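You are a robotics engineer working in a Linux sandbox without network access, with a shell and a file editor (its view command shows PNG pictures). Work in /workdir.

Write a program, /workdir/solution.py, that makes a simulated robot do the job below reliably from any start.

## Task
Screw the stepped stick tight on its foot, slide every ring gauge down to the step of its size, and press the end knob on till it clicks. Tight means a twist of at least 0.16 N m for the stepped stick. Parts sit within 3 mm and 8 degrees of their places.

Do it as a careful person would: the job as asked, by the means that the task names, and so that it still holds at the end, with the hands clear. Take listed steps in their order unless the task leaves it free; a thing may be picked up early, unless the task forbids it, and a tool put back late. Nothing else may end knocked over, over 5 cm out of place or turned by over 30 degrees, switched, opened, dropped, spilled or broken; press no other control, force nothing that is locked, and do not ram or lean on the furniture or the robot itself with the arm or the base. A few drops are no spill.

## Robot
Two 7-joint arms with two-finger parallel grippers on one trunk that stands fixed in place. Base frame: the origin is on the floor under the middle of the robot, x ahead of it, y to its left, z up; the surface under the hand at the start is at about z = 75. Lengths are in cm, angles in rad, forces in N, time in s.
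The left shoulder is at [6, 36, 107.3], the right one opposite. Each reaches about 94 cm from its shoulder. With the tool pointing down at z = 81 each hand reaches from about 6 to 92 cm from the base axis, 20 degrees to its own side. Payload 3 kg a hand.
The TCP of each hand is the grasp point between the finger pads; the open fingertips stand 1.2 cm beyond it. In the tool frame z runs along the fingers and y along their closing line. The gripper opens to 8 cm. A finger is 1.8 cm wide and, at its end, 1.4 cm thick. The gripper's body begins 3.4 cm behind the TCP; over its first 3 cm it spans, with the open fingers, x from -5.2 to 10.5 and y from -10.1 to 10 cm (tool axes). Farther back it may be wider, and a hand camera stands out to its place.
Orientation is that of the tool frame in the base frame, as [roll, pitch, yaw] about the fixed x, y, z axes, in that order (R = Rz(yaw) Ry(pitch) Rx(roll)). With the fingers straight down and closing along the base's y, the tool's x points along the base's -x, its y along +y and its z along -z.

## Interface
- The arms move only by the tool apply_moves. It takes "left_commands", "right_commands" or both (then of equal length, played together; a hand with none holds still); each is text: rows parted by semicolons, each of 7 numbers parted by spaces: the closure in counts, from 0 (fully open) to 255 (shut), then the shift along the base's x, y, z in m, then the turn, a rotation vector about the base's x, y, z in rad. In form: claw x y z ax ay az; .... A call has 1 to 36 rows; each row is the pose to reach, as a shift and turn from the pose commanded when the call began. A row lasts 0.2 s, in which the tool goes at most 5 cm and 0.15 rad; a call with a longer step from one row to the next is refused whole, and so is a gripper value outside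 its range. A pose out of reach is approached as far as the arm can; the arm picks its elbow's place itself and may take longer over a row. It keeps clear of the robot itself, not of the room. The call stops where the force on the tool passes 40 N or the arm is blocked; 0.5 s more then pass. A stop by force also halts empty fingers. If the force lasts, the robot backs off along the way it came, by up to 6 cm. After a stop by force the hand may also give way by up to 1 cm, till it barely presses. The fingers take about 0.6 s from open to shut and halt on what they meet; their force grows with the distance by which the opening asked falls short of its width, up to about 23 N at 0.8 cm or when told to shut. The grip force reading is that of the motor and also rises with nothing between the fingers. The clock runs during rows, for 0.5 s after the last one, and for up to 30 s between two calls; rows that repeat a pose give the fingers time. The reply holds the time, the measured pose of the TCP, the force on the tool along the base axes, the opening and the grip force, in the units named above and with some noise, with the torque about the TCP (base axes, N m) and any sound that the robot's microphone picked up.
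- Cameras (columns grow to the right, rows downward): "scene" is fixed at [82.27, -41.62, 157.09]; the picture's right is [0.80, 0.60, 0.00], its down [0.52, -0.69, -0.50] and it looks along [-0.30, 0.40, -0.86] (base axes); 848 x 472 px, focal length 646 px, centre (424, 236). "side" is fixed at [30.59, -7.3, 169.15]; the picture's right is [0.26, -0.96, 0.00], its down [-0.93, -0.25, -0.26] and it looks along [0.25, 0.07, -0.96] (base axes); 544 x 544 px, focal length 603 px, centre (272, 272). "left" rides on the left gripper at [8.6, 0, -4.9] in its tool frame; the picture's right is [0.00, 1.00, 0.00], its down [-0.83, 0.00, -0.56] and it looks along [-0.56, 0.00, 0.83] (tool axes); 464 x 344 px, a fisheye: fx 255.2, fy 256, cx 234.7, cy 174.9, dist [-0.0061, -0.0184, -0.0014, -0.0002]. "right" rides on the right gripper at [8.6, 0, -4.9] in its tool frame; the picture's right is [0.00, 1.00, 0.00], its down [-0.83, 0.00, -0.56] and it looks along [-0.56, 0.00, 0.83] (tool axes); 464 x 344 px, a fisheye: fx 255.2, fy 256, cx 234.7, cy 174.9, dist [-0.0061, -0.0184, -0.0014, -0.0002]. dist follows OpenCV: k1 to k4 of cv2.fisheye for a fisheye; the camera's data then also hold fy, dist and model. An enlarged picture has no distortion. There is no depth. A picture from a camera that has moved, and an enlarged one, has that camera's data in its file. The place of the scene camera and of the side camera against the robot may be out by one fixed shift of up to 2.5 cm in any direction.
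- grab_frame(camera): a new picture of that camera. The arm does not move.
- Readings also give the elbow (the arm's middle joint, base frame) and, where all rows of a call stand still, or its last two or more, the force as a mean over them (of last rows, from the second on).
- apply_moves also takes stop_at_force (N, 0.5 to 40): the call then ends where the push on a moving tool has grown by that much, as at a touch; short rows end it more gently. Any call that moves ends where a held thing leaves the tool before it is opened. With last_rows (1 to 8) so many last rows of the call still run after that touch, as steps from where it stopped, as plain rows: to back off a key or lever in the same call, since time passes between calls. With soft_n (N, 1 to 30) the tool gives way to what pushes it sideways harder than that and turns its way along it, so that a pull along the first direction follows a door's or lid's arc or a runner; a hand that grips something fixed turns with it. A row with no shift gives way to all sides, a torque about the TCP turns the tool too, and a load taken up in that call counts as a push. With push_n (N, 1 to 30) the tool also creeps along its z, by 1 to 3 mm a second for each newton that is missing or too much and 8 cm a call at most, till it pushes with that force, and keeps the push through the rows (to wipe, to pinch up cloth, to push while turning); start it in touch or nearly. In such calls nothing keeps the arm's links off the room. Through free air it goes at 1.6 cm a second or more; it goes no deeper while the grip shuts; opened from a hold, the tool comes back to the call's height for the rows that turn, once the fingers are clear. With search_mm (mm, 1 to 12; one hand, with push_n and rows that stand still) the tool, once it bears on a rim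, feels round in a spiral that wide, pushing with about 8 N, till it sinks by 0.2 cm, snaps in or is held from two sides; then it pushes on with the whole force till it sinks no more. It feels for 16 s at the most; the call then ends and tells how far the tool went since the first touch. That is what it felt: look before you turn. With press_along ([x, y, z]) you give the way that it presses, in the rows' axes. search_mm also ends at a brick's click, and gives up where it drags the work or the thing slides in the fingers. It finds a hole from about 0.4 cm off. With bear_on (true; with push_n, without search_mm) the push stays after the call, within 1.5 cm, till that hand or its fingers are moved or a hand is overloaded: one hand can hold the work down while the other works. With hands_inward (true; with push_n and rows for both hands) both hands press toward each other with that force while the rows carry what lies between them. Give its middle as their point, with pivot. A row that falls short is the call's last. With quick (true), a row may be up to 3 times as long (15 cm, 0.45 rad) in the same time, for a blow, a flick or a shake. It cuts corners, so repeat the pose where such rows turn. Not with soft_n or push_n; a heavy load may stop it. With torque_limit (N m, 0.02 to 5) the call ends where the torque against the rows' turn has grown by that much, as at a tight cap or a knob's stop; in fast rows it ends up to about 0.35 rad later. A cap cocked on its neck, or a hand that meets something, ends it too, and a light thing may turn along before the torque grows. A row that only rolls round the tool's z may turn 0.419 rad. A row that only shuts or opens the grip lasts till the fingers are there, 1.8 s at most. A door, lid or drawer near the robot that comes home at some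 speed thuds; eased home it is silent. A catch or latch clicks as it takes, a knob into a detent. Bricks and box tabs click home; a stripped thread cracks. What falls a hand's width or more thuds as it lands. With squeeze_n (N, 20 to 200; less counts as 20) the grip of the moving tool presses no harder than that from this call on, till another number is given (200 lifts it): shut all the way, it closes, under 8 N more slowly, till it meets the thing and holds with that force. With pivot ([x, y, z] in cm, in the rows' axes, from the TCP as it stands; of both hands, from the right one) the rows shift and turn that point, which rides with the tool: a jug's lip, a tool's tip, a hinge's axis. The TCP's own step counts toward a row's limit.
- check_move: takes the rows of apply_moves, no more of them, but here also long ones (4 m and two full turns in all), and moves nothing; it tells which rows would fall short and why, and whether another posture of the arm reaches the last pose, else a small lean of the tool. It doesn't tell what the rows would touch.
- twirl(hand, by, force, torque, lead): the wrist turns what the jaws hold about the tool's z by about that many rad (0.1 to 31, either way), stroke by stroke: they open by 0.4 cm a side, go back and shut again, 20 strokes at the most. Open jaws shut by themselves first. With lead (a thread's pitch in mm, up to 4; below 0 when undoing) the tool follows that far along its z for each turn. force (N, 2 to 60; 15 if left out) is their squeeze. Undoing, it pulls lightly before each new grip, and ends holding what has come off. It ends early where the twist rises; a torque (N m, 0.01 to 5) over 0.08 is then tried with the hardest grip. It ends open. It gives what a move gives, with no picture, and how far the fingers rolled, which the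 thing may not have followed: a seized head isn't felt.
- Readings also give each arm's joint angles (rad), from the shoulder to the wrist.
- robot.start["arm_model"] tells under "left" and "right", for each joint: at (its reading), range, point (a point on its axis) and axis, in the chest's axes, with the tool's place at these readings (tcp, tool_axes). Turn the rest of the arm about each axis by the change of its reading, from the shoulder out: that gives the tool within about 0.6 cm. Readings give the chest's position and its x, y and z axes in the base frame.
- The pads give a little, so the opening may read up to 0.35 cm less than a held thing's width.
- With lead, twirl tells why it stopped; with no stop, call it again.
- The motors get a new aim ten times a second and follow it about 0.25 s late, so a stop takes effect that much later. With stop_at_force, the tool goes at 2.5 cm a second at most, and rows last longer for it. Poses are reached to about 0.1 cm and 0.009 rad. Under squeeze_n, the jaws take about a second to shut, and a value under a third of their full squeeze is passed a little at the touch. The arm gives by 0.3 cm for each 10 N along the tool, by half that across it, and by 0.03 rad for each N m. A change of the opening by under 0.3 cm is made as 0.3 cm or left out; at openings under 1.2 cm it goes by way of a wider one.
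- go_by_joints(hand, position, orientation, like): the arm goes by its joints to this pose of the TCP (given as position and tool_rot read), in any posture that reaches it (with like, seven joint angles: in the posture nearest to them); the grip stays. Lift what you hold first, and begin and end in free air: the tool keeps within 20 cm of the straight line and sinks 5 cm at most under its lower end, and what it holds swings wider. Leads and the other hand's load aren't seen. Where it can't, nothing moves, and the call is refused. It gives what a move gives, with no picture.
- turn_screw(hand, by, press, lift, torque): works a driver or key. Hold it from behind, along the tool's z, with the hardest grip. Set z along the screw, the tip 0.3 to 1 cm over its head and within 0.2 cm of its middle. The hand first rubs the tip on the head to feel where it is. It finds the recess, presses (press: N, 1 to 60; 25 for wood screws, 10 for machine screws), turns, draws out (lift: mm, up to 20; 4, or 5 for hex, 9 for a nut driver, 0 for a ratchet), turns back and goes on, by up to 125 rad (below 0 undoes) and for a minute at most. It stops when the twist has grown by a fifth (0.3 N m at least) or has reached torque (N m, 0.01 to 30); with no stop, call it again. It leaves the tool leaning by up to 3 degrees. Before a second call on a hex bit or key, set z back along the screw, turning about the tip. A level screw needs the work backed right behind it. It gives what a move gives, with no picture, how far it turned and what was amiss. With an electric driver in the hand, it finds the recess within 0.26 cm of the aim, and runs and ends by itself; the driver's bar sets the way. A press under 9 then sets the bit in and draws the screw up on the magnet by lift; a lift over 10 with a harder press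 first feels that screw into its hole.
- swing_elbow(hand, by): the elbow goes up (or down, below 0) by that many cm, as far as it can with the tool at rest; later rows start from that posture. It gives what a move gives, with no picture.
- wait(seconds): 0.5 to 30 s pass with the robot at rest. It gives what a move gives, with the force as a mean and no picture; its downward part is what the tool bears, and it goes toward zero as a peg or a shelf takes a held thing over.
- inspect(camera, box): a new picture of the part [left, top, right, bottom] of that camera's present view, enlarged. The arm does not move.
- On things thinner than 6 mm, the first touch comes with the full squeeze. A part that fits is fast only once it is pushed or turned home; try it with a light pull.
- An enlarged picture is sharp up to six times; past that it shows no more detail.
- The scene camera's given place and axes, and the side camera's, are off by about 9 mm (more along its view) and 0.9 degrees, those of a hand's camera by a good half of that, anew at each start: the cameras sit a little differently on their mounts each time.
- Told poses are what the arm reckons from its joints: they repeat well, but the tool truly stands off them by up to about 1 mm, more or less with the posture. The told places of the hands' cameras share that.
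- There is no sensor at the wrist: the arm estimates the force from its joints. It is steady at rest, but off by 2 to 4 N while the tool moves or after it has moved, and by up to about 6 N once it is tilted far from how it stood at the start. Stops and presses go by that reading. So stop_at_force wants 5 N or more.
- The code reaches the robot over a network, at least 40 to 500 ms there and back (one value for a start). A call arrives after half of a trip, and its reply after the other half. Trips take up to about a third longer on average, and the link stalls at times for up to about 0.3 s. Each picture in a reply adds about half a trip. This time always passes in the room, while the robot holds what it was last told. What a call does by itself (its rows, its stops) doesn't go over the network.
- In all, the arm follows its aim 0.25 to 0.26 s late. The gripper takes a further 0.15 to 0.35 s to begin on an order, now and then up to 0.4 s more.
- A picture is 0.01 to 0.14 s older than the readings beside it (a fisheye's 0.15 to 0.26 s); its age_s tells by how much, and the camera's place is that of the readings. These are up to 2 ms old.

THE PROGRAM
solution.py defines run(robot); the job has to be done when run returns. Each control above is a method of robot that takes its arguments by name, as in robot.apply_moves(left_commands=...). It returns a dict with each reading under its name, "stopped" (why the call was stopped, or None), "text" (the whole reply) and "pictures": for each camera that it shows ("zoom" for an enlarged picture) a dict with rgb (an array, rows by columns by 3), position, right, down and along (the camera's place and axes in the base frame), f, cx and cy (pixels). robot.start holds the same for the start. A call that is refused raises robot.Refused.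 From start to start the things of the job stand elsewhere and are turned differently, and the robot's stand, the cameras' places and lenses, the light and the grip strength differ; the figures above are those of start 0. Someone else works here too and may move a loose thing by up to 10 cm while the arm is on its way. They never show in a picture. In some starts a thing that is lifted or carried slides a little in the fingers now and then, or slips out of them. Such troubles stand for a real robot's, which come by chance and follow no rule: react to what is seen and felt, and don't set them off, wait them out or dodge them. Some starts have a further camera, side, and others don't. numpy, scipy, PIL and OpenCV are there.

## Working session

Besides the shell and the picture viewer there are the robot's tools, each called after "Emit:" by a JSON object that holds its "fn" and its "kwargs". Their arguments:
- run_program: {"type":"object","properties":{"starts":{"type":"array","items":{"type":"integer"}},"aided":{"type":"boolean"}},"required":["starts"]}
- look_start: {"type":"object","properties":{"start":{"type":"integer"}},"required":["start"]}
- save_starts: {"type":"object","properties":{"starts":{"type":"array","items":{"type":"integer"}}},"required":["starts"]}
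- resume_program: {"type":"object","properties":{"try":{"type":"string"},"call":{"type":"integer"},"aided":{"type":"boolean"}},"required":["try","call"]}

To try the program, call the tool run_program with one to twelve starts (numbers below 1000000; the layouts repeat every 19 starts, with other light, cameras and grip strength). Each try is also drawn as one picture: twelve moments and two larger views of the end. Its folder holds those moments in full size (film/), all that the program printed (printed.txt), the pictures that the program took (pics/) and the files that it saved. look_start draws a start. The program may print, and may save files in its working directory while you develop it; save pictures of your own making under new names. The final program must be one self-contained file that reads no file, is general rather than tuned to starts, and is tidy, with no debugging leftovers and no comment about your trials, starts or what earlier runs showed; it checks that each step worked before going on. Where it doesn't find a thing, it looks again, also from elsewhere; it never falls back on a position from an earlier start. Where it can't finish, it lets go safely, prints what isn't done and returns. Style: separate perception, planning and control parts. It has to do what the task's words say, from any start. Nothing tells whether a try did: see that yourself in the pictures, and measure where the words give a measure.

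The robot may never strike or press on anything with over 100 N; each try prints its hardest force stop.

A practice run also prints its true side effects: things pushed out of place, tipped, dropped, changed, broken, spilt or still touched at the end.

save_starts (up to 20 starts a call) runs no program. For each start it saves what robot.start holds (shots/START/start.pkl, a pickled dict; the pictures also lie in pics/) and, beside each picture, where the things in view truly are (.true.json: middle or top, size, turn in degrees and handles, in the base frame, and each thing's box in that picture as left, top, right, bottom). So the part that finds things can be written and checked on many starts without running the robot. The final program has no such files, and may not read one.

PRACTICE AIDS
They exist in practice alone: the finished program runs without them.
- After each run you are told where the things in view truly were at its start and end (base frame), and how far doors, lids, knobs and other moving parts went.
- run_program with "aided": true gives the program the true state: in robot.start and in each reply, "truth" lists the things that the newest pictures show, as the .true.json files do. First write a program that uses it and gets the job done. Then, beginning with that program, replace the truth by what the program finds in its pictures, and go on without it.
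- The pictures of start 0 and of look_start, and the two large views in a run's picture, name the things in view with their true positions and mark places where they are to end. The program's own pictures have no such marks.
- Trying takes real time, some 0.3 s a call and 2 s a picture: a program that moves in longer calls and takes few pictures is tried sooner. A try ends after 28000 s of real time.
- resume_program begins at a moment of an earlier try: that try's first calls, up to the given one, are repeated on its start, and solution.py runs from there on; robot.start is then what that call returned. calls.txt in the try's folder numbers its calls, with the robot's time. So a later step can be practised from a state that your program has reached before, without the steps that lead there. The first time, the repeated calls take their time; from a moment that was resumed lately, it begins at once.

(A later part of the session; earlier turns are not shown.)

```bash
cd /workdir; ls; ls dev runs; wc -l dev/*.py; cat dev/p0_head.py dev/p1_geom.py
```

```text
all.txt
dev
pics
runs
shots
solution.py
start0
tmp
dev:
dbg.py
e1.py
e2.py
e3.py
exp2.py
exp_base.py
lib.py
p0_head.py
p1_geom.py
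p2_parts.py
p3_view.py
p4_colour.py
sheet.py
t_col.py
t_col2.py
t_foot.py
t_foot2.py
t_kin.py
t_stick.py
v1.py
v2.py

runs:
002_start0
003_start0
004_start0
005_start0
007_start0
008_start0
009_start0
   12 dev/dbg.py
   34 dev/e1.py
   22 dev/e2.py
   23 dev/e3.py
   86 dev/exp2.py
   86 dev/exp_base.py
  517 dev/lib.py
   13 dev/p0_head.py
  166 dev/p1_geom.py
   19 dev/p2_parts.py
  266 dev/p3_view.py
   53 dev/p4_colour.py
   13 dev/sheet.py
   19 dev/t_col.py
   12 dev/t_col2.py
   11 dev/t_foot.py
   28 dev/t_foot2.py
   13 dev/t_kin.py
   21 dev/t_stick.py
   15 dev/v1.py
   17 dev/v2.py
 1446 total
"""Assemble the gauge stand: screw on the stepped stick, slide the ring gauges down, press on the end knob.

The file has these parts: geometry, what is known of the parts and the gripper, perception, planning,
control, and the job itself. Lengths are in cm and angles in rad unless a name says otherwise.
"""
import itertools
from dataclasses import dataclass, field, replace

import cv2
import numpy as np
from scipy import ndimage
from scipy.spatial.transform import Rotation


# ======================================================================================================
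# Geometry
# ======================================================================================================

UP = np.array([0.0, 0.0, 1.0])
FINGERS_DOWN = np.diag([1.0, -1.0, -1.0])


def unit(v):
    v = np.asarray(v, float)
    return v / np.maximum(np.linalg.norm(v, axis=-1, keepdims=True), 1e-12)


def turn(vector):
    """Rotation matrix of a rotation vector."""
    return Rotation.from_rotvec(np.asarray(vector, float)).as_matrix()


def turn_vector(matrix):
    return Rotation.from_matrix(matrix).as_rotvec()


def turn_onto(a, b):
    """Shortest rotation that takes direction a onto direction b."""
    normal = np.cross(a, b)
    if np.linalg.norm(normal) < 1e-9:
        normal = across(a)[0]
    return turn(unit(normal) * angle_between(a, b))


def angle_between(a, b):
    return float(np.arctan2(np.linalg.norm(np.cross(a, b)), np.dot(a, b)))


def across(axis):
    """Two unit vectors square to the axis; the first is level."""
    first = np.cross(UP, axis)
    first = unit(first) if np.linalg.norm(first) > 1e-6 else np.array([1.0, 0.0, 0.0])
    return first, np.cross(axis, first)


def wrap(angle):
    return (angle + np.pi) % (2 * np.pi) - np.pi


def level(heading):
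    return np.array([np.cos(heading), np.sin(heading), 0.0])


def tool_axes(heading, tilt):
    """Fingers down, camera toward the heading, then tilted so that the camera's side rises."""
    return turn(UP * heading) @ FINGERS_DOWN @ turn([0.0, tilt, 0.0])


@dataclass(frozen=True)
class Pose:
    p: np.ndarray
    R: np.ndarray

    def to_world(self, points):
        return np.asarray(points) @ self.R.T + self.p

    def to_local(self, points):
        return (np.asarray(points) - self.p) @ self.R

    def shifted(self, shift):
        return Pose(self.p + shift, self.R)

    def swing_and_twist(self):
        """The tool's lean from straight down (a level rotation vector) and its heading before that lean."""
        lean = turn_onto(-UP, self.R[:, 2])
        x = lean.T @ self.R[:, 0]
        return turn_vector(lean), float(np.arctan2(x[1], x[0]))


def poses_between(start, goal, laps=0, step=4.0, step_angle=0.13):
    """Evenly spaced poses after start up to goal; laps adds whole turns about the upright."""
    swing0, twist0 = start.swing_and_twist()
    swing1, twist1 = goal.swing_and_twist()
    twist = wrap(twist1 - twist0) + 2 * np.pi * laps
    angle = np.linalg.norm(swing1 - swing0) + abs(twist)
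    count = int(max(1, np.ceil(np.linalg.norm(goal.p - start.p) / step), np.ceil(angle / step_angle)))
    share = np.arange(1, count + 1)[:, None] / count
    axes = turn(swing0 + share * (swing1 - swing0)) @ turn((twist0 + share * twist) * UP) @ FINGERS_DOWN
    return [Pose(p, R) for p, R in zip(start.p + share * (goal.p - start.p), axes)]


class Kinematics:
    """One arm's joints, worked for many postures at a time."""

    def __init__(self, model, chest_position, chest_axes):
        chest = Pose(np.array(chest_position, float), np.array(chest_axes, float).T)
        self.rest = np.array(model["at"], float)
        self.low, self.high = np.array(model["range"], float).T
        self.points = chest.to_world(model["point"])
        self.axes = unit(np.array(model["axis"], float) @ chest.R.T)
        axes = Rotation.from_matrix(chest.R @ np.array(model["tool_axes"], float).T).as_matrix()
        self.tool = Pose(chest.to_world(model["tcp"]), axes)
        self.shoulder = self.points[0]
        self.cross = np.array([np.cross(axis, np.eye(3)).T for axis in self.axes])

    def forward(self, joints):
        """For N postures: the TCP, the tool's axes, and each joint's point and axis."""
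        delta = np.atleast_2d(joints) - self.rest
        R = np.broadcast_to(np.eye(3), (len(delta), 3, 3))
        shift = np.zeros((len(delta), 3))
        points, axes = np.empty((2, len(delta), 7, 3))
        for j, (point, axis, K) in enumerate(zip(self.points, self.axes, self.cross)):
            points[:, j], axes[:, j] = R @ point + shift, R @ axis
            angle = delta[:, j, None, None]
            R = R @ (np.eye(3) + np.sin(angle) * K + (1 - np.cos(angle)) * (K @ K))
            shift = points[:, j] - R @ point
        return R @ self.tool.p + shift, R @ self.tool.R, points, axes

    def solve(self, positions, rotations, seeds, rounds=12):
        """Postures near the seeds for N poses, and whether each is reached."""
        joints = np.array(np.broadcast_to(seeds, (len(positions), 7)))
        for _ in range(rounds + 1):
            tcp, R, points, axes = self.forward(joints)
            miss = np.hstack([(positions - tcp) / 30, turn_vector(rotations @ R.transpose(0, 2, 1))])
            size = np.linalg.norm(miss, axis=1)
            if size.max() < 1e-3:
                break
            J = np.concatenate([np.cross(axes, tcp[:, None] - points) / 30, axes], axis=2)
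            gain = np.linalg.solve(J.transpose(0, 2, 1) @ J + 2e-3 * np.eye(6), miss[..., None])
            step = (J @ gain)[..., 0]
            step *= np.minimum(1, 0.5 / np.maximum(np.abs(step).max(axis=1, keepdims=True), 1e-9))
            joints = np.clip(joints + step, self.low + 0.02, self.high - 0.02)
            joints[:, 3] = np.maximum(joints[:, 3], STRETCHED_ELBOW)
        return joints, size < 4e-3

    def slack(self, joints):
        """How far each posture is from a joint's end or a stretched elbow."""
        room = np.minimum(joints - self.low, self.high - joints).min(axis=-1)
        return np.minimum(room, joints[..., 3] - STRETCHED_ELBOW)

    def elbow_up(self, positions, rotations):
        """Postures with the elbow up for N poses, and whether each is reached."""
        wrist = positions - 20 * rotations[:, :, 2] - self.shoulder
        bearing = np.arctan2(wrist[:, 1], wrist[:, 0])
        seeds = np.tile([0.0, 0.5, 0.0, 1.7, 0.0, 1.1, 0.0], (len(positions), 1))
        seeds[:, 0] = bearing * np.sign(self.axes[0, 2])
        _, R, _, axes = self.forward(seeds)
        lean = np.cross(R[:, :, 2], rotations[:, :, 2])
        cosine = np.sum(R[:, :, 2] * rotations[:, :, 2], axis=1)
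        R = turn(unit(lean) * np.arccos(np.clip(cosine, -1, 1))[:, None]) @ R
        roll = np.arctan2(np.sum(R[:, :, 1] * rotations[:, :, 0], axis=1),
                          np.sum(R[:, :, 0] * rotations[:, :, 0], axis=1))
        middle = (self.low[6] + self.high[6]) / 2
        seeds[:, 6] = middle + wrap(roll * np.sign(self.axes[6] @ self.tool.R[:, 2]) - middle)
        return self.solve(positions, rotations, seeds, rounds=20)

    def along(self, joints, path):
        """The postures along a path of poses, or None if the arm can't follow it."""
        postures = []
        for pose in path:
            joints, reached = self.solve(pose.p[None], pose.R[None], joints, rounds=6)
            if not reached[0]:
                return None
            postures.append(joints[0])
        return np.array(postures)


STRETCHED_ELBOW = 0.55
```

```bash
cd /workdir; cat dev/p2_parts.py dev/p3_view.py dev/p4_colour.py
```

```text
# ======================================================================================================
# What is known of the parts and the gripper
# ======================================================================================================

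class Shape:
    """A turned shape, given by its profile as (height, radius) from its lower end; bore is its hole's radius."""

    def __init__(self, name, profile, bore=0.0):
        self.name, self.bore = name, bore
        self.profile = np.array(profile, float)
        self.slabs = np.array([(a[0], b[0], a[1], b[1]) for a, b in zip(profile, profile[1:]) if b[0] > a[0]])
        self.bottom, self.top = self.profile[[0, -1], 0]
        self.radius = self.profile[:, 1].max()
        self.rims = [rim for rim in profile if rim[1] > 0] + [(self.bottom, bore), (self.top, bore)] * bool(bore)

    def radius_at(self, height):
        return np.interp(height, *self.profile.T)


# ======================================================================================================
# Perception: pictures and outline fitting
# ======================================================================================================

class Mount:
    """How a camera truly sits against its told place, and the colour cast of its pictures."""

    def __init__(self):
        self.error = np.zeros(6)
        self.cast = np.zeros(2)
        self.table_brightness = 120.0

    def correct(self, told, extra=0.0):
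        error = self.error + extra
        return Pose(told.to_world(error[:3]), told.R @ turn(error[3:]))


class View:
    """A picture with its camera; hand is the gripper that carried the camera, as (pose, opening)."""

    def __init__(self, picture, mount, hand=None):
        self.rgb = picture.get("rgb")
        self.mount, self.hand = mount, hand
        axes = np.array([picture["right"], picture["down"], picture["along"]], float).T
        self.told = Pose(np.array(picture["position"], float), Rotation.from_matrix(axes).as_matrix())
        self.focal = np.array([picture["f"], picture.get("fy", picture["f"])], float)
        self.centre = np.array([picture["cx"], picture["cy"]], float) - 0.5
        self.fisheye = np.array(picture["dist"], float) if picture.get("model") == "fisheye" else None
        self.maps = {}

    @property
    def pose(self):
        return self.mount.correct(self.told)

    @property
    def size(self):
        return np.array(self.rgb.shape[1::-1])

    def bend(self, angle):
        return angle * (1 + sum(k * angle ** (2 * i + 2) for i, k in enumerate(self.fisheye)))

    def project(self, points, pose=None):
        local = (pose or self.pose).to_local(points)
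        flat, depth = local[..., :2], local[..., 2:]
        if self.fisheye is None:
            image = np.where(depth > 0.5, flat / np.maximum(depth, 0.5), 50.0)
        else:
            radius = np.linalg.norm(flat, axis=-1, keepdims=True) + 1e-9
            angle = np.arctan2(radius, depth)
            image = np.where(angle < FISHEYE_RIM, flat / radius * self.bend(angle), 50.0)
        return image * self.focal + self.centre

    def rays(self, pixels):
        image = (np.asarray(pixels, float) - self.centre) / self.focal
        depth = np.ones(image.shape[:-1] + (1,))
        if self.fisheye is not None:
            radius = np.linalg.norm(image, axis=-1, keepdims=True) + 1e-9
            angle = radius.copy()
            for _ in range(4):
                angle += radius - self.bend(angle)
            image, depth = image / radius * np.sin(angle), np.cos(angle)
        return unit(np.concatenate([image, depth], axis=-1)) @ self.pose.R.T

    def at_height(self, pixels, z):
        rays, eye = self.rays(pixels), self.pose.p
        return eye + rays * ((z - eye[2]) / np.minimum(rays[..., 2:], -1e-3))

    def inside(self, pixels, border=0):
        return np.all((pixels >= border) & (pixels <= self.size - 1 - border), axis=-1)

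    def scale_at(self, point):
        """Pixels to the cm at a point."""
        return self.focal[0] / np.linalg.norm(point - self.pose.p)

    def cached(self, name, make):
        if name not in self.maps:
            self.maps[name] = make()
        return self.maps[name]

    @property
    def smooth(self):
        return self.cached("smooth", lambda: cv2.GaussianBlur(self.rgb.astype(np.float32), (0, 0), 0.8))


FISHEYE_RIM = 1.02


def sample(image, pixels):
    """The image's values at any array of pixel places."""
    pixels = np.asarray(pixels, np.float32)
    flat = pixels.reshape(-1, 2)
    rows = -(-len(flat) // 1024)
    padded = np.resize(flat, (rows, 1024, 2))
    values = cv2.remap(image, padded, None, cv2.INTER_LINEAR, borderMode=cv2.BORDER_REPLICATE)
    return values.reshape((-1,) + image.shape[2:])[:len(flat)].reshape(pixels.shape[:-1] + image.shape[2:])


@dataclass(frozen=True)
class Part:
    """A turned part at a place: its shape, the origin of that shape and its axis."""
    shape: "Shape"
    origin: np.ndarray
    axis: np.ndarray

    def at(self, height):
        return self.origin + height * self.axis

    @property
    def tilt(self):
        return angle_between(self.axis, UP)

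    def moved(self, change):
        """Shifted by the first three numbers and leaned by the last two."""
        first, second = across(self.axis)
        return Part(self.shape, self.origin + change[:3], unit(self.axis + change[3] * first + change[4] * second))

    def seen_from(self, pose):
        return Part(self.shape, pose.to_local(self.origin), self.axis @ pose.R)

    def carried_by(self, pose):
        return Part(self.shape, pose.to_world(self.origin), pose.R @ self.axis)

    def hit_by(self, eye, rays):
        """Which of the rays from the eye meet the part."""
        start = eye - self.origin
        z0, dz = start @ self.axis, rays @ self.axis
        dz = np.where(np.abs(dz) < 1e-6, 1e-6, dz)[..., None]
        side0, dside = start - z0 * self.axis, rays - dz * self.axis
        a, b, c = np.sum(dside ** 2, axis=-1)[..., None], (dside @ side0)[..., None], side0 @ side0
        low, high, r_low, r_high = self.shape.slabs.T
        t_low, t_high = (low - z0) / dz, (high - z0) / dz
        slope = (r_high - r_low) / (high - low)
        r0, dr = r_low + slope * (z0 - low), slope * dz
        A, B, C = a - dr ** 2, b - r0 * dr, c - r0 ** 2
        nearest = np.clip(-B / np.where(np.abs(A) < 1e-9, 1e-9, A), np.minimum(t_low, t_high),
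                          np.maximum(t_low, t_high))
        hit = np.any([((A * t + 2 * B) * t + C < 0) & (t > 0) for t in (t_low, t_high, nearest)], axis=(0, -1))
        if self.shape.bore:
            ends = np.concatenate([t_low[..., :1], t_high[..., -1:]], axis=-1)
            hit &= np.any((a * ends + 2 * b) * ends + c > self.shape.bore ** 2, axis=-1)
        return hit

    def outline(self, eye, spacing=0.12):
        """Points of the part's outline as seen from the eye, and the outward direction at each."""
        start = eye - self.origin
        height = start @ self.axis
        distance = np.linalg.norm(start - height * self.axis)
        toward = unit(start - height * self.axis) if distance > 1e-6 else across(self.axis)[0]
        beside = np.cross(self.axis, toward)
        points, tangents = [], []
        for z, radius in self.shape.rims:
            angle = np.linspace(0, 2 * np.pi, int(np.clip(6.3 * radius / spacing, 16, 120)), endpoint=False)[:, None]
            points.append(self.at(z) + radius * (np.cos(angle) * toward + np.sin(angle) * beside))
            tangents.append(np.cos(angle) * beside - np.sin(angle) * toward)
        for low, high, r_low, r_high in self.shape.slabs:
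            slope = (r_high - r_low) / (high - low)
            cosine = (r_low + slope * (height - low)) / max(distance, 1e-6)
            count = int((high - low) * distance / np.linalg.norm(start) / spacing)
            if abs(cosine) < 1 and count:
                z = low + (high - low) * (np.arange(count)[:, None] + 0.5) / count
                for sign in (1, -1):
                    out = cosine * toward + sign * np.sqrt(1 - cosine ** 2) * beside
                    points.append(self.origin + z * self.axis + (r_low + slope * (z - low)) * out)
                    tangents.append(np.tile(self.axis + slope * out, (count, 1)))
        points, tangents = np.vstack(points), np.vstack(tangents)
        normals = unit(np.cross(points - eye, tangents))
        ahead = self.hit_by(eye, unit(points + 0.004 * normals - eye))
        behind = self.hit_by(eye, unit(points - 0.004 * normals - eye))
        normals[ahead] *= -1
        return points[ahead != behind], normals[ahead != behind]


@dataclass
class Edges:
    """Outline points of a part (in its own frame) with the picture's edges found for them."""
    view: View
    local: np.ndarray
    pixels: np.ndarray
    normals: np.ndarray
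    scale: float
    sought: int

    def misses(self, frame, camera):
        """How far each point lies from its edge, in cm at the part."""
        shown = self.view.project(frame.to_world(self.local), camera)
        return np.sum((shown - self.pixels) * self.normals, axis=1) / self.scale


def frame_of(part):
    return Pose(part.origin, np.array([*across(part.axis), part.axis]).T)


def find_edges(view, part, reach, likeness=None, hidden=None):
    """Seek the picture's edge within reach of each point of the part's outline.

    likeness gives for a view a map of how much each pixel looks like the part;
    hidden tells for a view and points of the outline which can't be seen."""
    camera, scale = view.pose, view.scale_at(part.origin)
    points, outward = part.outline(camera.p)
    pixels = view.project(points, camera)
    normals = unit(view.project(points + 0.02 * outward, camera) - pixels)
    keep = view.inside(pixels, 4)
    if hidden is not None:
        keep &= ~hidden(view, points)
    points, pixels, normals = points[keep], pixels[keep], normals[keep]
    if len(points) < 8:
        return None
    span = int(np.ceil(max(2.0, reach * scale)))
    offsets = np.arange(-span - 3, span + 4)
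    lines = pixels[:, None] + offsets[:, None] * normals[:, None]
    colour = sample(view.smooth, lines)
    contrast = np.linalg.norm(colour[:, 4:-2] - colour[:, 2:-4], axis=-1)
    score = contrast / (contrast + 25) * np.exp(-0.5 * (offsets[3:-3] / span) ** 2)
    if likeness is not None:
        like = sample(likeness(view), lines)
        score = score * np.clip(like[:, :-6] + like[:, 1:-5] - like[:, 5:-1] - like[:, 6:], 0, None) / 2
    best, rows = score.argmax(axis=1), np.arange(len(points))
    found = score[rows, best] > 0.08
    padded = np.pad(contrast, ((0, 0), (2, 2)))
    best = best + 1 + np.argmax([padded[rows, best + k] for k in (1, 2, 3)], axis=0)
    before, peak, after = (padded[rows, best + k] for k in (-1, 0, 1))
    fine = np.clip((after - before) / (2 * np.maximum(2 * peak - before - after, 1e-6)), -1, 1)
    pixels = pixels + (best - 2 - span + fine)[:, None] * normals
    return Edges(view, frame_of(part).to_local(points[found]), pixels[found], normals[found], scale, len(points))


def fit_part(part, views, reaches, freedom=(1, 1, 1, 0.5, 0.5), likeness=None, hidden=None, mount=None):
    """Move the part till its outline lies on the edges in all views.

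    freedom is how far each of its three shifts and two leans may be off (0: not at all). With a mount, the
    camera's error is fitted along. Gives the part, and the share of its outline that lies on an edge."""
    first = part
    spread = np.concatenate([freedom, [0.6] * 3 + [0.012] * 3 if mount else np.zeros(6)])
    free = np.flatnonzero(spread)
    share = 0.0
    for reach in reaches:
        edges = [e for e in (find_edges(v, part, reach, likeness, hidden) for v in views) if e is not None]
        if sum(len(e.pixels) for e in edges) < 10:
            return part, 0.0
        frame, sideways = frame_of(part), np.array(across(part.axis))
        so_far = np.concatenate([part.origin - first.origin, sideways @ (part.axis - first.axis),
                                 mount.error if mount else np.zeros(6)])

        def misses(change):
            lean = turn(np.cross(part.axis, change[3:5] @ sideways))
            moved = Pose(frame.p + change[:3], lean @ frame.R)
            return np.concatenate([e.misses(moved, e.view.mount.correct(e.view.told, change[5:])) for e in edges])

        miss = misses(np.zeros(11))
        J = np.array([(misses(np.eye(11)[k] * 1e-4) - miss) / 1e-4 for k in free]).T
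        grain = np.concatenate([np.full(len(e.pixels), max(0.012, 0.7 / e.scale)) for e in edges])
        step = np.zeros(len(free))
        for width in (1.0, 0.5, 0.3, 0.2, 0.2):
            noise = np.maximum(grain, reach * width)
            weight = 0.1 / (1 + ((miss + J @ step) / noise) ** 2) ** 2 / noise ** 2
            step = -np.linalg.solve(J.T @ (J * weight[:, None]) + np.diag(spread[free] ** -2.0),
                                    J.T @ (weight * miss) + so_far[free] / spread[free] ** 2)
        change = np.zeros(11)
        change[free] = step
        part = part.moved(change[:5])
        if mount:
            mount.error = mount.error + change[5:]
        share = np.sum(np.abs(miss + J @ step) < np.maximum(0.035, 2 * grain)) / sum(e.sought for e in edges)
    return part, float(share)


# ======================================================================================================
# Perception: colours
# ======================================================================================================

TABLE_TINT = np.array([0.26, -0.29])


def ramp(value, zero, one):
    return np.clip((value - zero) / (one - zero), 0, 1).astype(np.float32)


def raw_tint(colour):
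    """Red and blue against green, in logarithms: it does not change with shade, and grey is zero."""
    log = np.log(colour + 6)
    return log[..., [0, 2]] - log[..., [1]]


def tint(view):
    return view.cached("tint", lambda: (raw_tint(view.smooth) - view.mount.cast).astype(np.float32))


def off_wood(view):
    """For each pixel how far its tint is from the table's, and in which direction (degrees)."""
    def make():
        a, b = np.moveaxis(tint(view) - TABLE_TINT, -1, 0)
        return np.hypot(a, b), np.degrees(np.arctan2(b, a))
    return view.cached("off_wood", make)


def lightness(view):
    """Brightness with the table's in this picture as 1."""
    def make():
        green = view.smooth[..., 1]
        wood = green[(off_wood(view)[0] < 0.07) & (green > 35)]
        return green / (np.percentile(wood, 40) if len(wood) > 2000 else 90.0)
    return view.cached("lightness", make)


def greyness(view):
    return view.cached("grey", lambda: ramp(np.linalg.norm(tint(view), axis=-1), 0.30, 0.17))


def looks_dark(view):
    def make():
        dull = ramp(np.linalg.norm(tint(view), axis=-1), 0.5, 0.4)
        return np.maximum(greyness(view) * ramp(lightness(view), 1.5, 1.1), dull * ramp(lightness(view), 0.55, 0.35))
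    return view.cached("dark", make)


def looks_metal(view):
    return view.cached("metal", lambda: greyness(view) * ramp(lightness(view), 0.5, 0.9))
```

```bash
cd /workdir; cat dev/exp2.py dev/e3.py dev/sheet.py dev/dbg.py; cat runs/009_start0/printed.txt
```

```text
import pickle,time
CAMP=np.array([8.6,0,-4.9]); CAMR=np.array([[0,1,0],[-0.8261,0,-0.5635],[-0.5635,0,0.8261]]).T
class X:
    def __init__(s, robot):
        s.r = robot; s.st = dict(robot.start); s.claw={'left':0,'right':0}; s.log=[]
        s.K={h:Kinematics(s.st['arm_model'][h],s.st['chest position'],s.st['chest axes']) for h in('left','right')}
    def upd(s, r):
        if 't' in r: s.st.update(r)
        if r.get('stopped'): print('STOP',r['stopped'])
        if 't' in r:
            ex=[l for l in r['text'].split('\n') if not l.startswith(('t:','left_','right_','chest','left joints','right joints'))]
            if ex: print('  TXT',ex)
        return r
    def pose(s,h):
        return Pose(np.array(s.st[h+'_position']), Rotation.from_euler('xyz', s.st[h+'_tool_rot']).as_matrix())
    def q(s,h): return np.array(s.st[h+'_joint angles'])
    def rows(s,h,rows,**kw):
        txt=';'.join('%d %.5f %.5f %.5f %.5f %.5f %.5f'%(c,*(np.array(d)/100),*a) for c,d,a in rows)
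        return s.upd(s.r.apply_moves(**{h+'_commands':txt},**kw))
    def follow(s,h,path,**kw):
        path=list(path)
        while path:
            o=s.pose(h); rows=[]
            while path and len(rows)<35:
                a=turn_vector(path[0].R@o.R.T)
                if np.linalg.norm(a)>2.8: break
                rows.append((s.claw[h],path.pop(0).p-o.p,a))
            r=s.rows(h,rows+rows[-1:],**kw)
            if r['stopped']: break
        return r
    def go(s,h,goal,step=4.,**kw):
        for laps in (0,1,-1):
            path=poses_between(s.pose(h),goal,laps,step)
            Q=s.K[h].along(s.q(h),path)
            if Q is not None:
                r=s.follow(h,path,**kw)
                if np.abs(Q[-1]-s.q(h)).max()>0.15 and not r['stopped']: print('   q pred',Q[-1].round(2),'got',s.q(h))
                return r
        print('NO PATH',goal.p); return None
    def shift(s,h,d,**kw): return s.go(h,s.pose(h).shifted(np.array(d,float)),**kw)
    def grip(s,h,w,**kw):
        s.claw[h]=int(round(255*(1-w/8)))
        return s.rows(h,[(s.claw[h],[0,0,0],[0,0,0])]*2,**kw)
    def show(s,h,tag=''):
        st=s.st
        print(tag,'t',st['t'],st[h+'_position'],st[h+'_tool_rot'],'F',st[h+'_force'],'T',st[h+'_wrist_torque'],'w',st[h+'_width'],st[h+'_grasp_force'])
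    def keep(s,tag,cam,p):
        p=dict(p); p['tag']=tag; p['cam']=cam
        p['st']={k:v for k,v in s.st.items() if k not in('pictures','text','arm_model')}
        s.log.append(p); return p
    def grab(s,cam,tag=''):
        return s.keep(tag,cam,s.r.grab_frame(camera=cam)['pictures'][cam])
    def zoom(s,cam,box,tag=''):
        H,W=s.r.start['pictures'][cam]['rgb'].shape[:2]; box=np.clip(box,0,[W,H,W,H])
        return s.keep(tag,cam,s.r.inspect(camera=cam,box=[int(round(b)) for b in box])['pictures']['zoom'])
    def save(s): pickle.dump(s.log,open('log.pkl','wb'))
    def look(s,h,P,rad,tag):
        c=dict(s.r.start['pictures'][h])
        if h in s.K:
            o=s.pose(h); R=o.R@CAMR
            c.update(position=o.to_world(CAMP),right=R[:,0],down=R[:,1],along=R[:,2])
        u=proj(c,P); k=max(39,rad/np.linalg.norm(P-c['position'])*c['f'])
        return s.zoom(h,[u[0]-k,u[1]-k,u[0]+k,u[1]+k],tag)
    def view(s,h,P,az,th,dist):
        R=tool_axes(np.radians(az),np.radians(th))
        return s.go(h,Pose(np.array(P)-R@CAMR[:,2]*dist-R@CAMP,R))
def TP(p,az,th): return Pose(np.array(p,float),tool_axes(np.radians(az),np.radians(th)))
def proj(p,P):
    d=np.asarray(P,float)-p['position']
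    x,y,z=d@p['right'],d@p['down'],d@p['along']
    if p.get('model')=='fisheye':
        r=np.hypot(x,y)+1e-9; th=np.arctan2(r,z); k=p['dist']
        td=th*(1+k[0]*th**2+k[1]*th**4+k[2]*th**6+k[3]*th**8)
        return np.stack([p['cx']+p['f']*td*x/r, p['cy']+p['fy']*td*y/r],-1)
    return np.stack([p['cx']+p['f']*x/z,p['cy']+p['f']*y/z],-1)
def stickshape():
    pr=[(0,1.62),(0.08,1.7),(1.3,1.7),(1.3,1.62),(1.9,1.62)]
    for k in range(7): r=1.18-0.1*k; pr+=[(1.9+k*1.6,r),(1.9+(k+1)*1.6,r)]
    return Shape('stick',pr+[(13.1,.35),(13.9,.35)])
ST=stickshape()
MM={'left':Mount(),'right':Mount()}
MM['left'].error=np.array([-0.317,-0.107,-0.524,0.002,-0.004,-0.003]); MM['right'].error=np.array([-0.505,-0.164,0.439,-0.007,-0.005,0.003])
FT={'left':np.array([65.59,-3.55,75]),'right':np.array([65.52,-3.38,75])}
def rest(x,h,tag=''):
    x.upd(x.r.wait(seconds=0.5)); x.show(h,tag)
def run(robot):
    x=X(robot); h='left'
    try:
        x.go('right',TP([38,-33,105],180,0))
        a=unit(-level(np.radians(23.5))+[0,0,-0.02]); st=Part(ST,np.array([67.38,21.85,76.62])-6.95*a,a)
        R=tool_axes(np.radians(203.5),np.radians(-15)); g=Pose(st.at(7.5)-0.3*R[:,2],R)
        x.grip(h,4.0); x.go(h,g.shifted(UP*8)); x.show(h,'above'); rest(x,h,'above')
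        x.go(h,g,step=1.5); rest(x,h,'down')
        x.grip(h,0); x.show(h,'grip'); x.grab(h,'grip')
        x.shift(h,[0,0,10],step=2); rest(x,h,'lift'); x.grab(h,'lift')
        held=st.seen_from(g)
        R=tool_axes(np.radians(30),0); R=R@turn([0,np.arctan2(held.axis[0],-held.axis[2]),0]); print(R@held.axis)
        S=np.array([45,15,75.]); u=Pose(S-R@held.origin,R)
        x.go(h,Pose(u.p+UP*14,tool_axes(np.radians(30),np.radians(20)))); x.go(h,u.shifted(UP*10)); x.go(h,u.shifted(UP*1)); rest(x,h,'over'); x.grab(h,'over'); x.look('scene',S+UP*7,12,'over')
        x.go(h,u.shifted(-UP*0.6),step=0.2,stop_at_force=6); x.show(h,'touch'); rest(x,h,'touch'); print(u.p)
        x.grip(h,4.5); x.show(h,'open')
        x.shift(h,-u.R[:,2]*6*[1,1,0]+UP*1); x.grab(h,'left it'); x.shift(h,UP*14)
        T=S+UP*13.9
        x.view(h,T,30,34,14); rest(x,h); x.look(h,T,2,'top')
        x.view(h,T,30,15,14); rest(x,h); x.look(h,T-UP*5,5,'obl')
        x.go(h,TP(T+UP*2.5,30,0)); rest(x,h); x.look(h,T-UP*5,7,'pre')
        x.go(h,TP(S+UP*11.3,30,0),step=1); rest(x,h); x.look(h,T-UP*5,7,'around')
    finally: x.save()
import pickle,sys,cv2,numpy as np
def sheet(ims,out='../tmp/a.png',cols=4,size=464):
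    o=[]
    for im,t in ims:
        im=np.ascontiguousarray(im); s=size/max(im.shape[:2]); im=cv2.resize(im,None,fx=s,fy=s,interpolation=cv2.INTER_AREA if s<1 else cv2.INTER_CUBIC)
        c=np.zeros((size,size,3),np.uint8); c[:im.shape[0],:im.shape[1]]=im[:size,:size]
        cv2.putText(c,t,(4,16),0,0.5,(0,255,255),1); o.append(c)
    while len(o)%cols: o.append(o[0]*0)
    cv2.imwrite(out,np.vstack([np.hstack(o[i:i+cols]) for i in range(0,len(o),cols)]))
if __name__=='__main__':
    L=pickle.load(open(sys.argv[1]+'/log.pkl','rb'))
    idx=eval(sys.argv[2]) if len(sys.argv)>2 else range(len(L))
    sheet([(L[i]['rgb'][:,:,::-1],f"{i} {L[i]['cam']} {L[i]['tag']} f{L[i]['f']:.0f}") for i in idx if i<len(L)],cols=int(sys.argv[3]) if len(sys.argv)>3 else 4,size=int(sys.argv[4]) if len(sys.argv)>4 else 464)
from lib import *
import pickle
from sheet import sheet
np.set_printoptions(precision=3,suppress=True,linewidth=170)
def overlay(v,parts,k=1,col=(0,255,0),im=None):
    if im is None: im=cv2.resize(v.rgb[:,:,::-1],None,fx=k,fy=k,interpolation=cv2.INTER_CUBIC).copy()
    for part in parts:
        P,N=part.outline(v.pose.p)
        for u in v.project(P):
            u=(u+0.5)*k-0.5
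            if np.abs(u).max()<5000: cv2.circle(im,tuple(int(round(a*16)) for a in u),10,col,-1,cv2.LINE_AA,4)
    return im
above t 5.7 [66.82, 21.59, 84.88] [-3.14, 0.262, -2.731] F [0.5, 0.3, 1.2] T [0.14, 0.05, 0.06] w 4.0 0.1
above t 6.9 [66.78, 21.63, 84.9] [-3.14, 0.26, -2.733] F [-0.1, 0.1, 1.3] T [0.06, 0.03, 0.12] w 4.0 0.1
down t 10.2 [66.89, 21.57, 77.41] [-3.131, 0.262, -2.731] F [-1.0, 1.7, 10.3] T [-0.36, 0.02, 0.12] w 3.98 0.1
grip t 11.8 [67.01, 21.47, 77.39] [-3.129, 0.263, -2.723] F [1.3, -1.5, 9.8] T [0.05, 0.01, 0.17] w 1.86 23.0
lift t 15.2 [66.83, 21.6, 86.88] [3.14, 0.262, -2.726] F [1.1, -0.1, -1.9] T [0.14, 0.39, 0.26] w 1.88 23.1
[ 7.81104610e-17 -2.74193947e-17  1.00000000e+00]
over t 27.3 [44.76, 14.89, 83.59] [-3.14, -1.33, 0.522] F [0.1, -1.2, 0.0] T [0.16, 0.24, 0.34] w 1.88 23.0
STOP stopped in row 7 (left hand): the force on the tool changed by as much as was asked; the commanded pose now lies on the row's line, as far along as the tool got
  TXT ["stopped in row 7 (left hand): the force on the tool changed by as much as was asked; the commanded pose now lies on the row's line, as far along as the tool got"]
touch t 30.0 [44.82, 14.87, 82.66] [3.141, -1.331, 0.524] F [0.0, -1.5, 3.3] T [0.05, 0.19, 0.36] w 1.88 23.1
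touch t 31.2 [44.82, 14.86, 82.66] [3.141, -1.331, 0.524] F [0.3, -1.6, 3.7] T [0.05, 0.14, 0.35] w 1.88 23.4
[44.74775069 14.85436379 82.57183579]
open t 32.6 [44.74, 14.82, 82.67] [3.141, -1.331, 0.524] F [0.2, -1.7, 4.0] T [0.04, 0.28, 0.46] w 4.48 0.0
 t 39.1 [41.32, 12.82, 94.02] [3.133, -0.588, 0.529] F [-0.1, 0.1, 2.1] T [-0.08, 0.26, 0.27] w 4.48 0.1
 t 42.0 [42.88, 13.75, 95.08] [-3.138, -0.262, 0.522] F [0.4, 0.2, 0.7] T [0.08, -0.1, 0.02] w 4.48 0.0
 t 44.9 [45.02, 14.99, 91.48] [3.14, -0.003, 0.525] F [0.4, 0.7, -0.3] T [-0.08, 0.0, 0.25] w 4.48 0.0
 t 48.5 [44.99, 15.07, 86.27] [-3.14, -0.002, 0.525] F [0.5, 0.9, 1.2] T [-0.19, -0.16, 0.17] w 4.48 0.1
```

View /workdir/runs/009_start0/film.png

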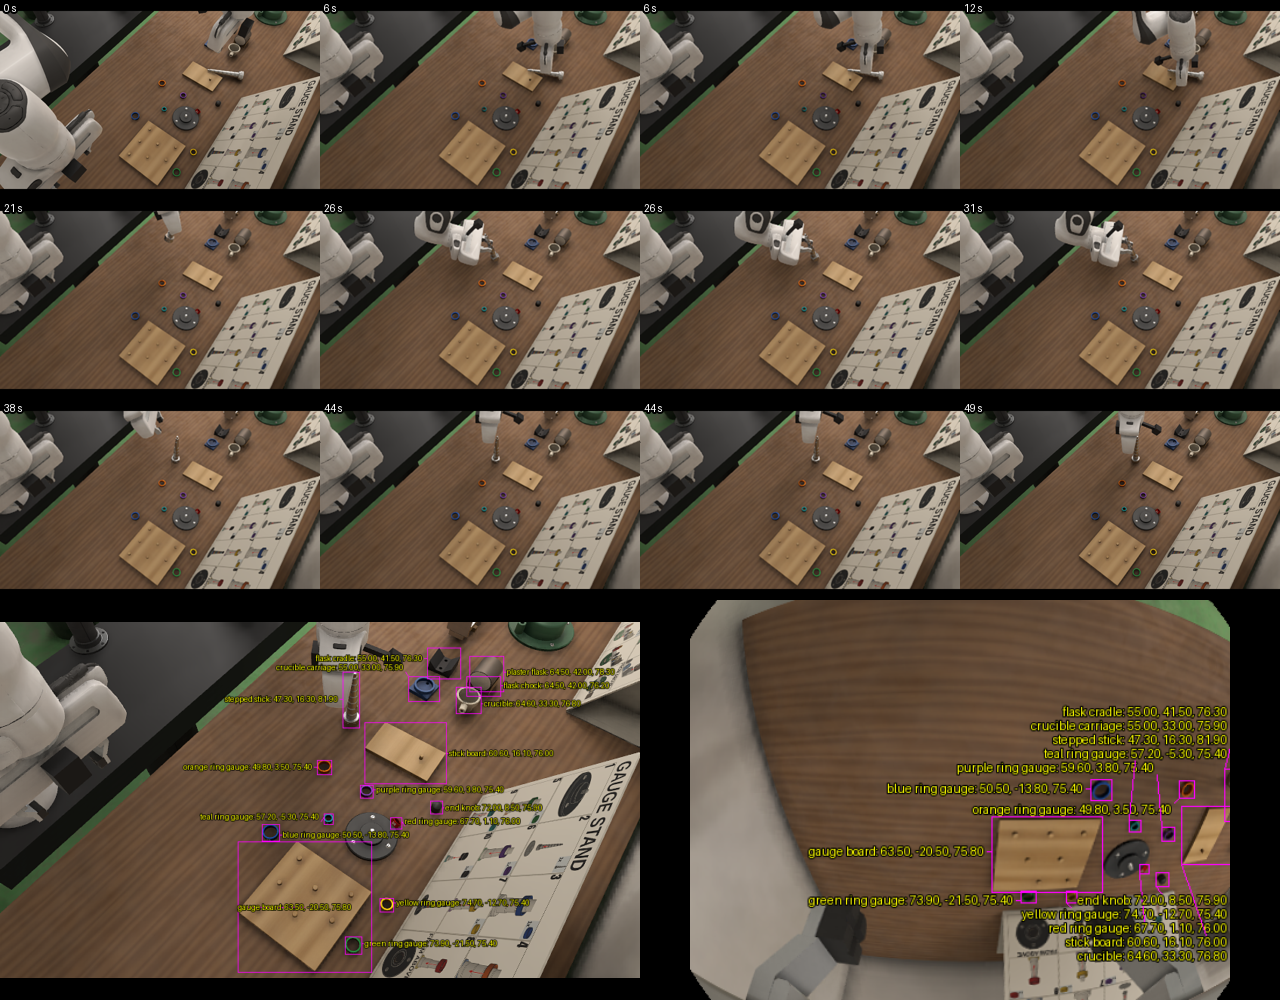

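```bash
cd /workdir/dev; python3 sheet.py ../runs/009_start0 "range(12)" 4 400
```

```text
(no output)
```

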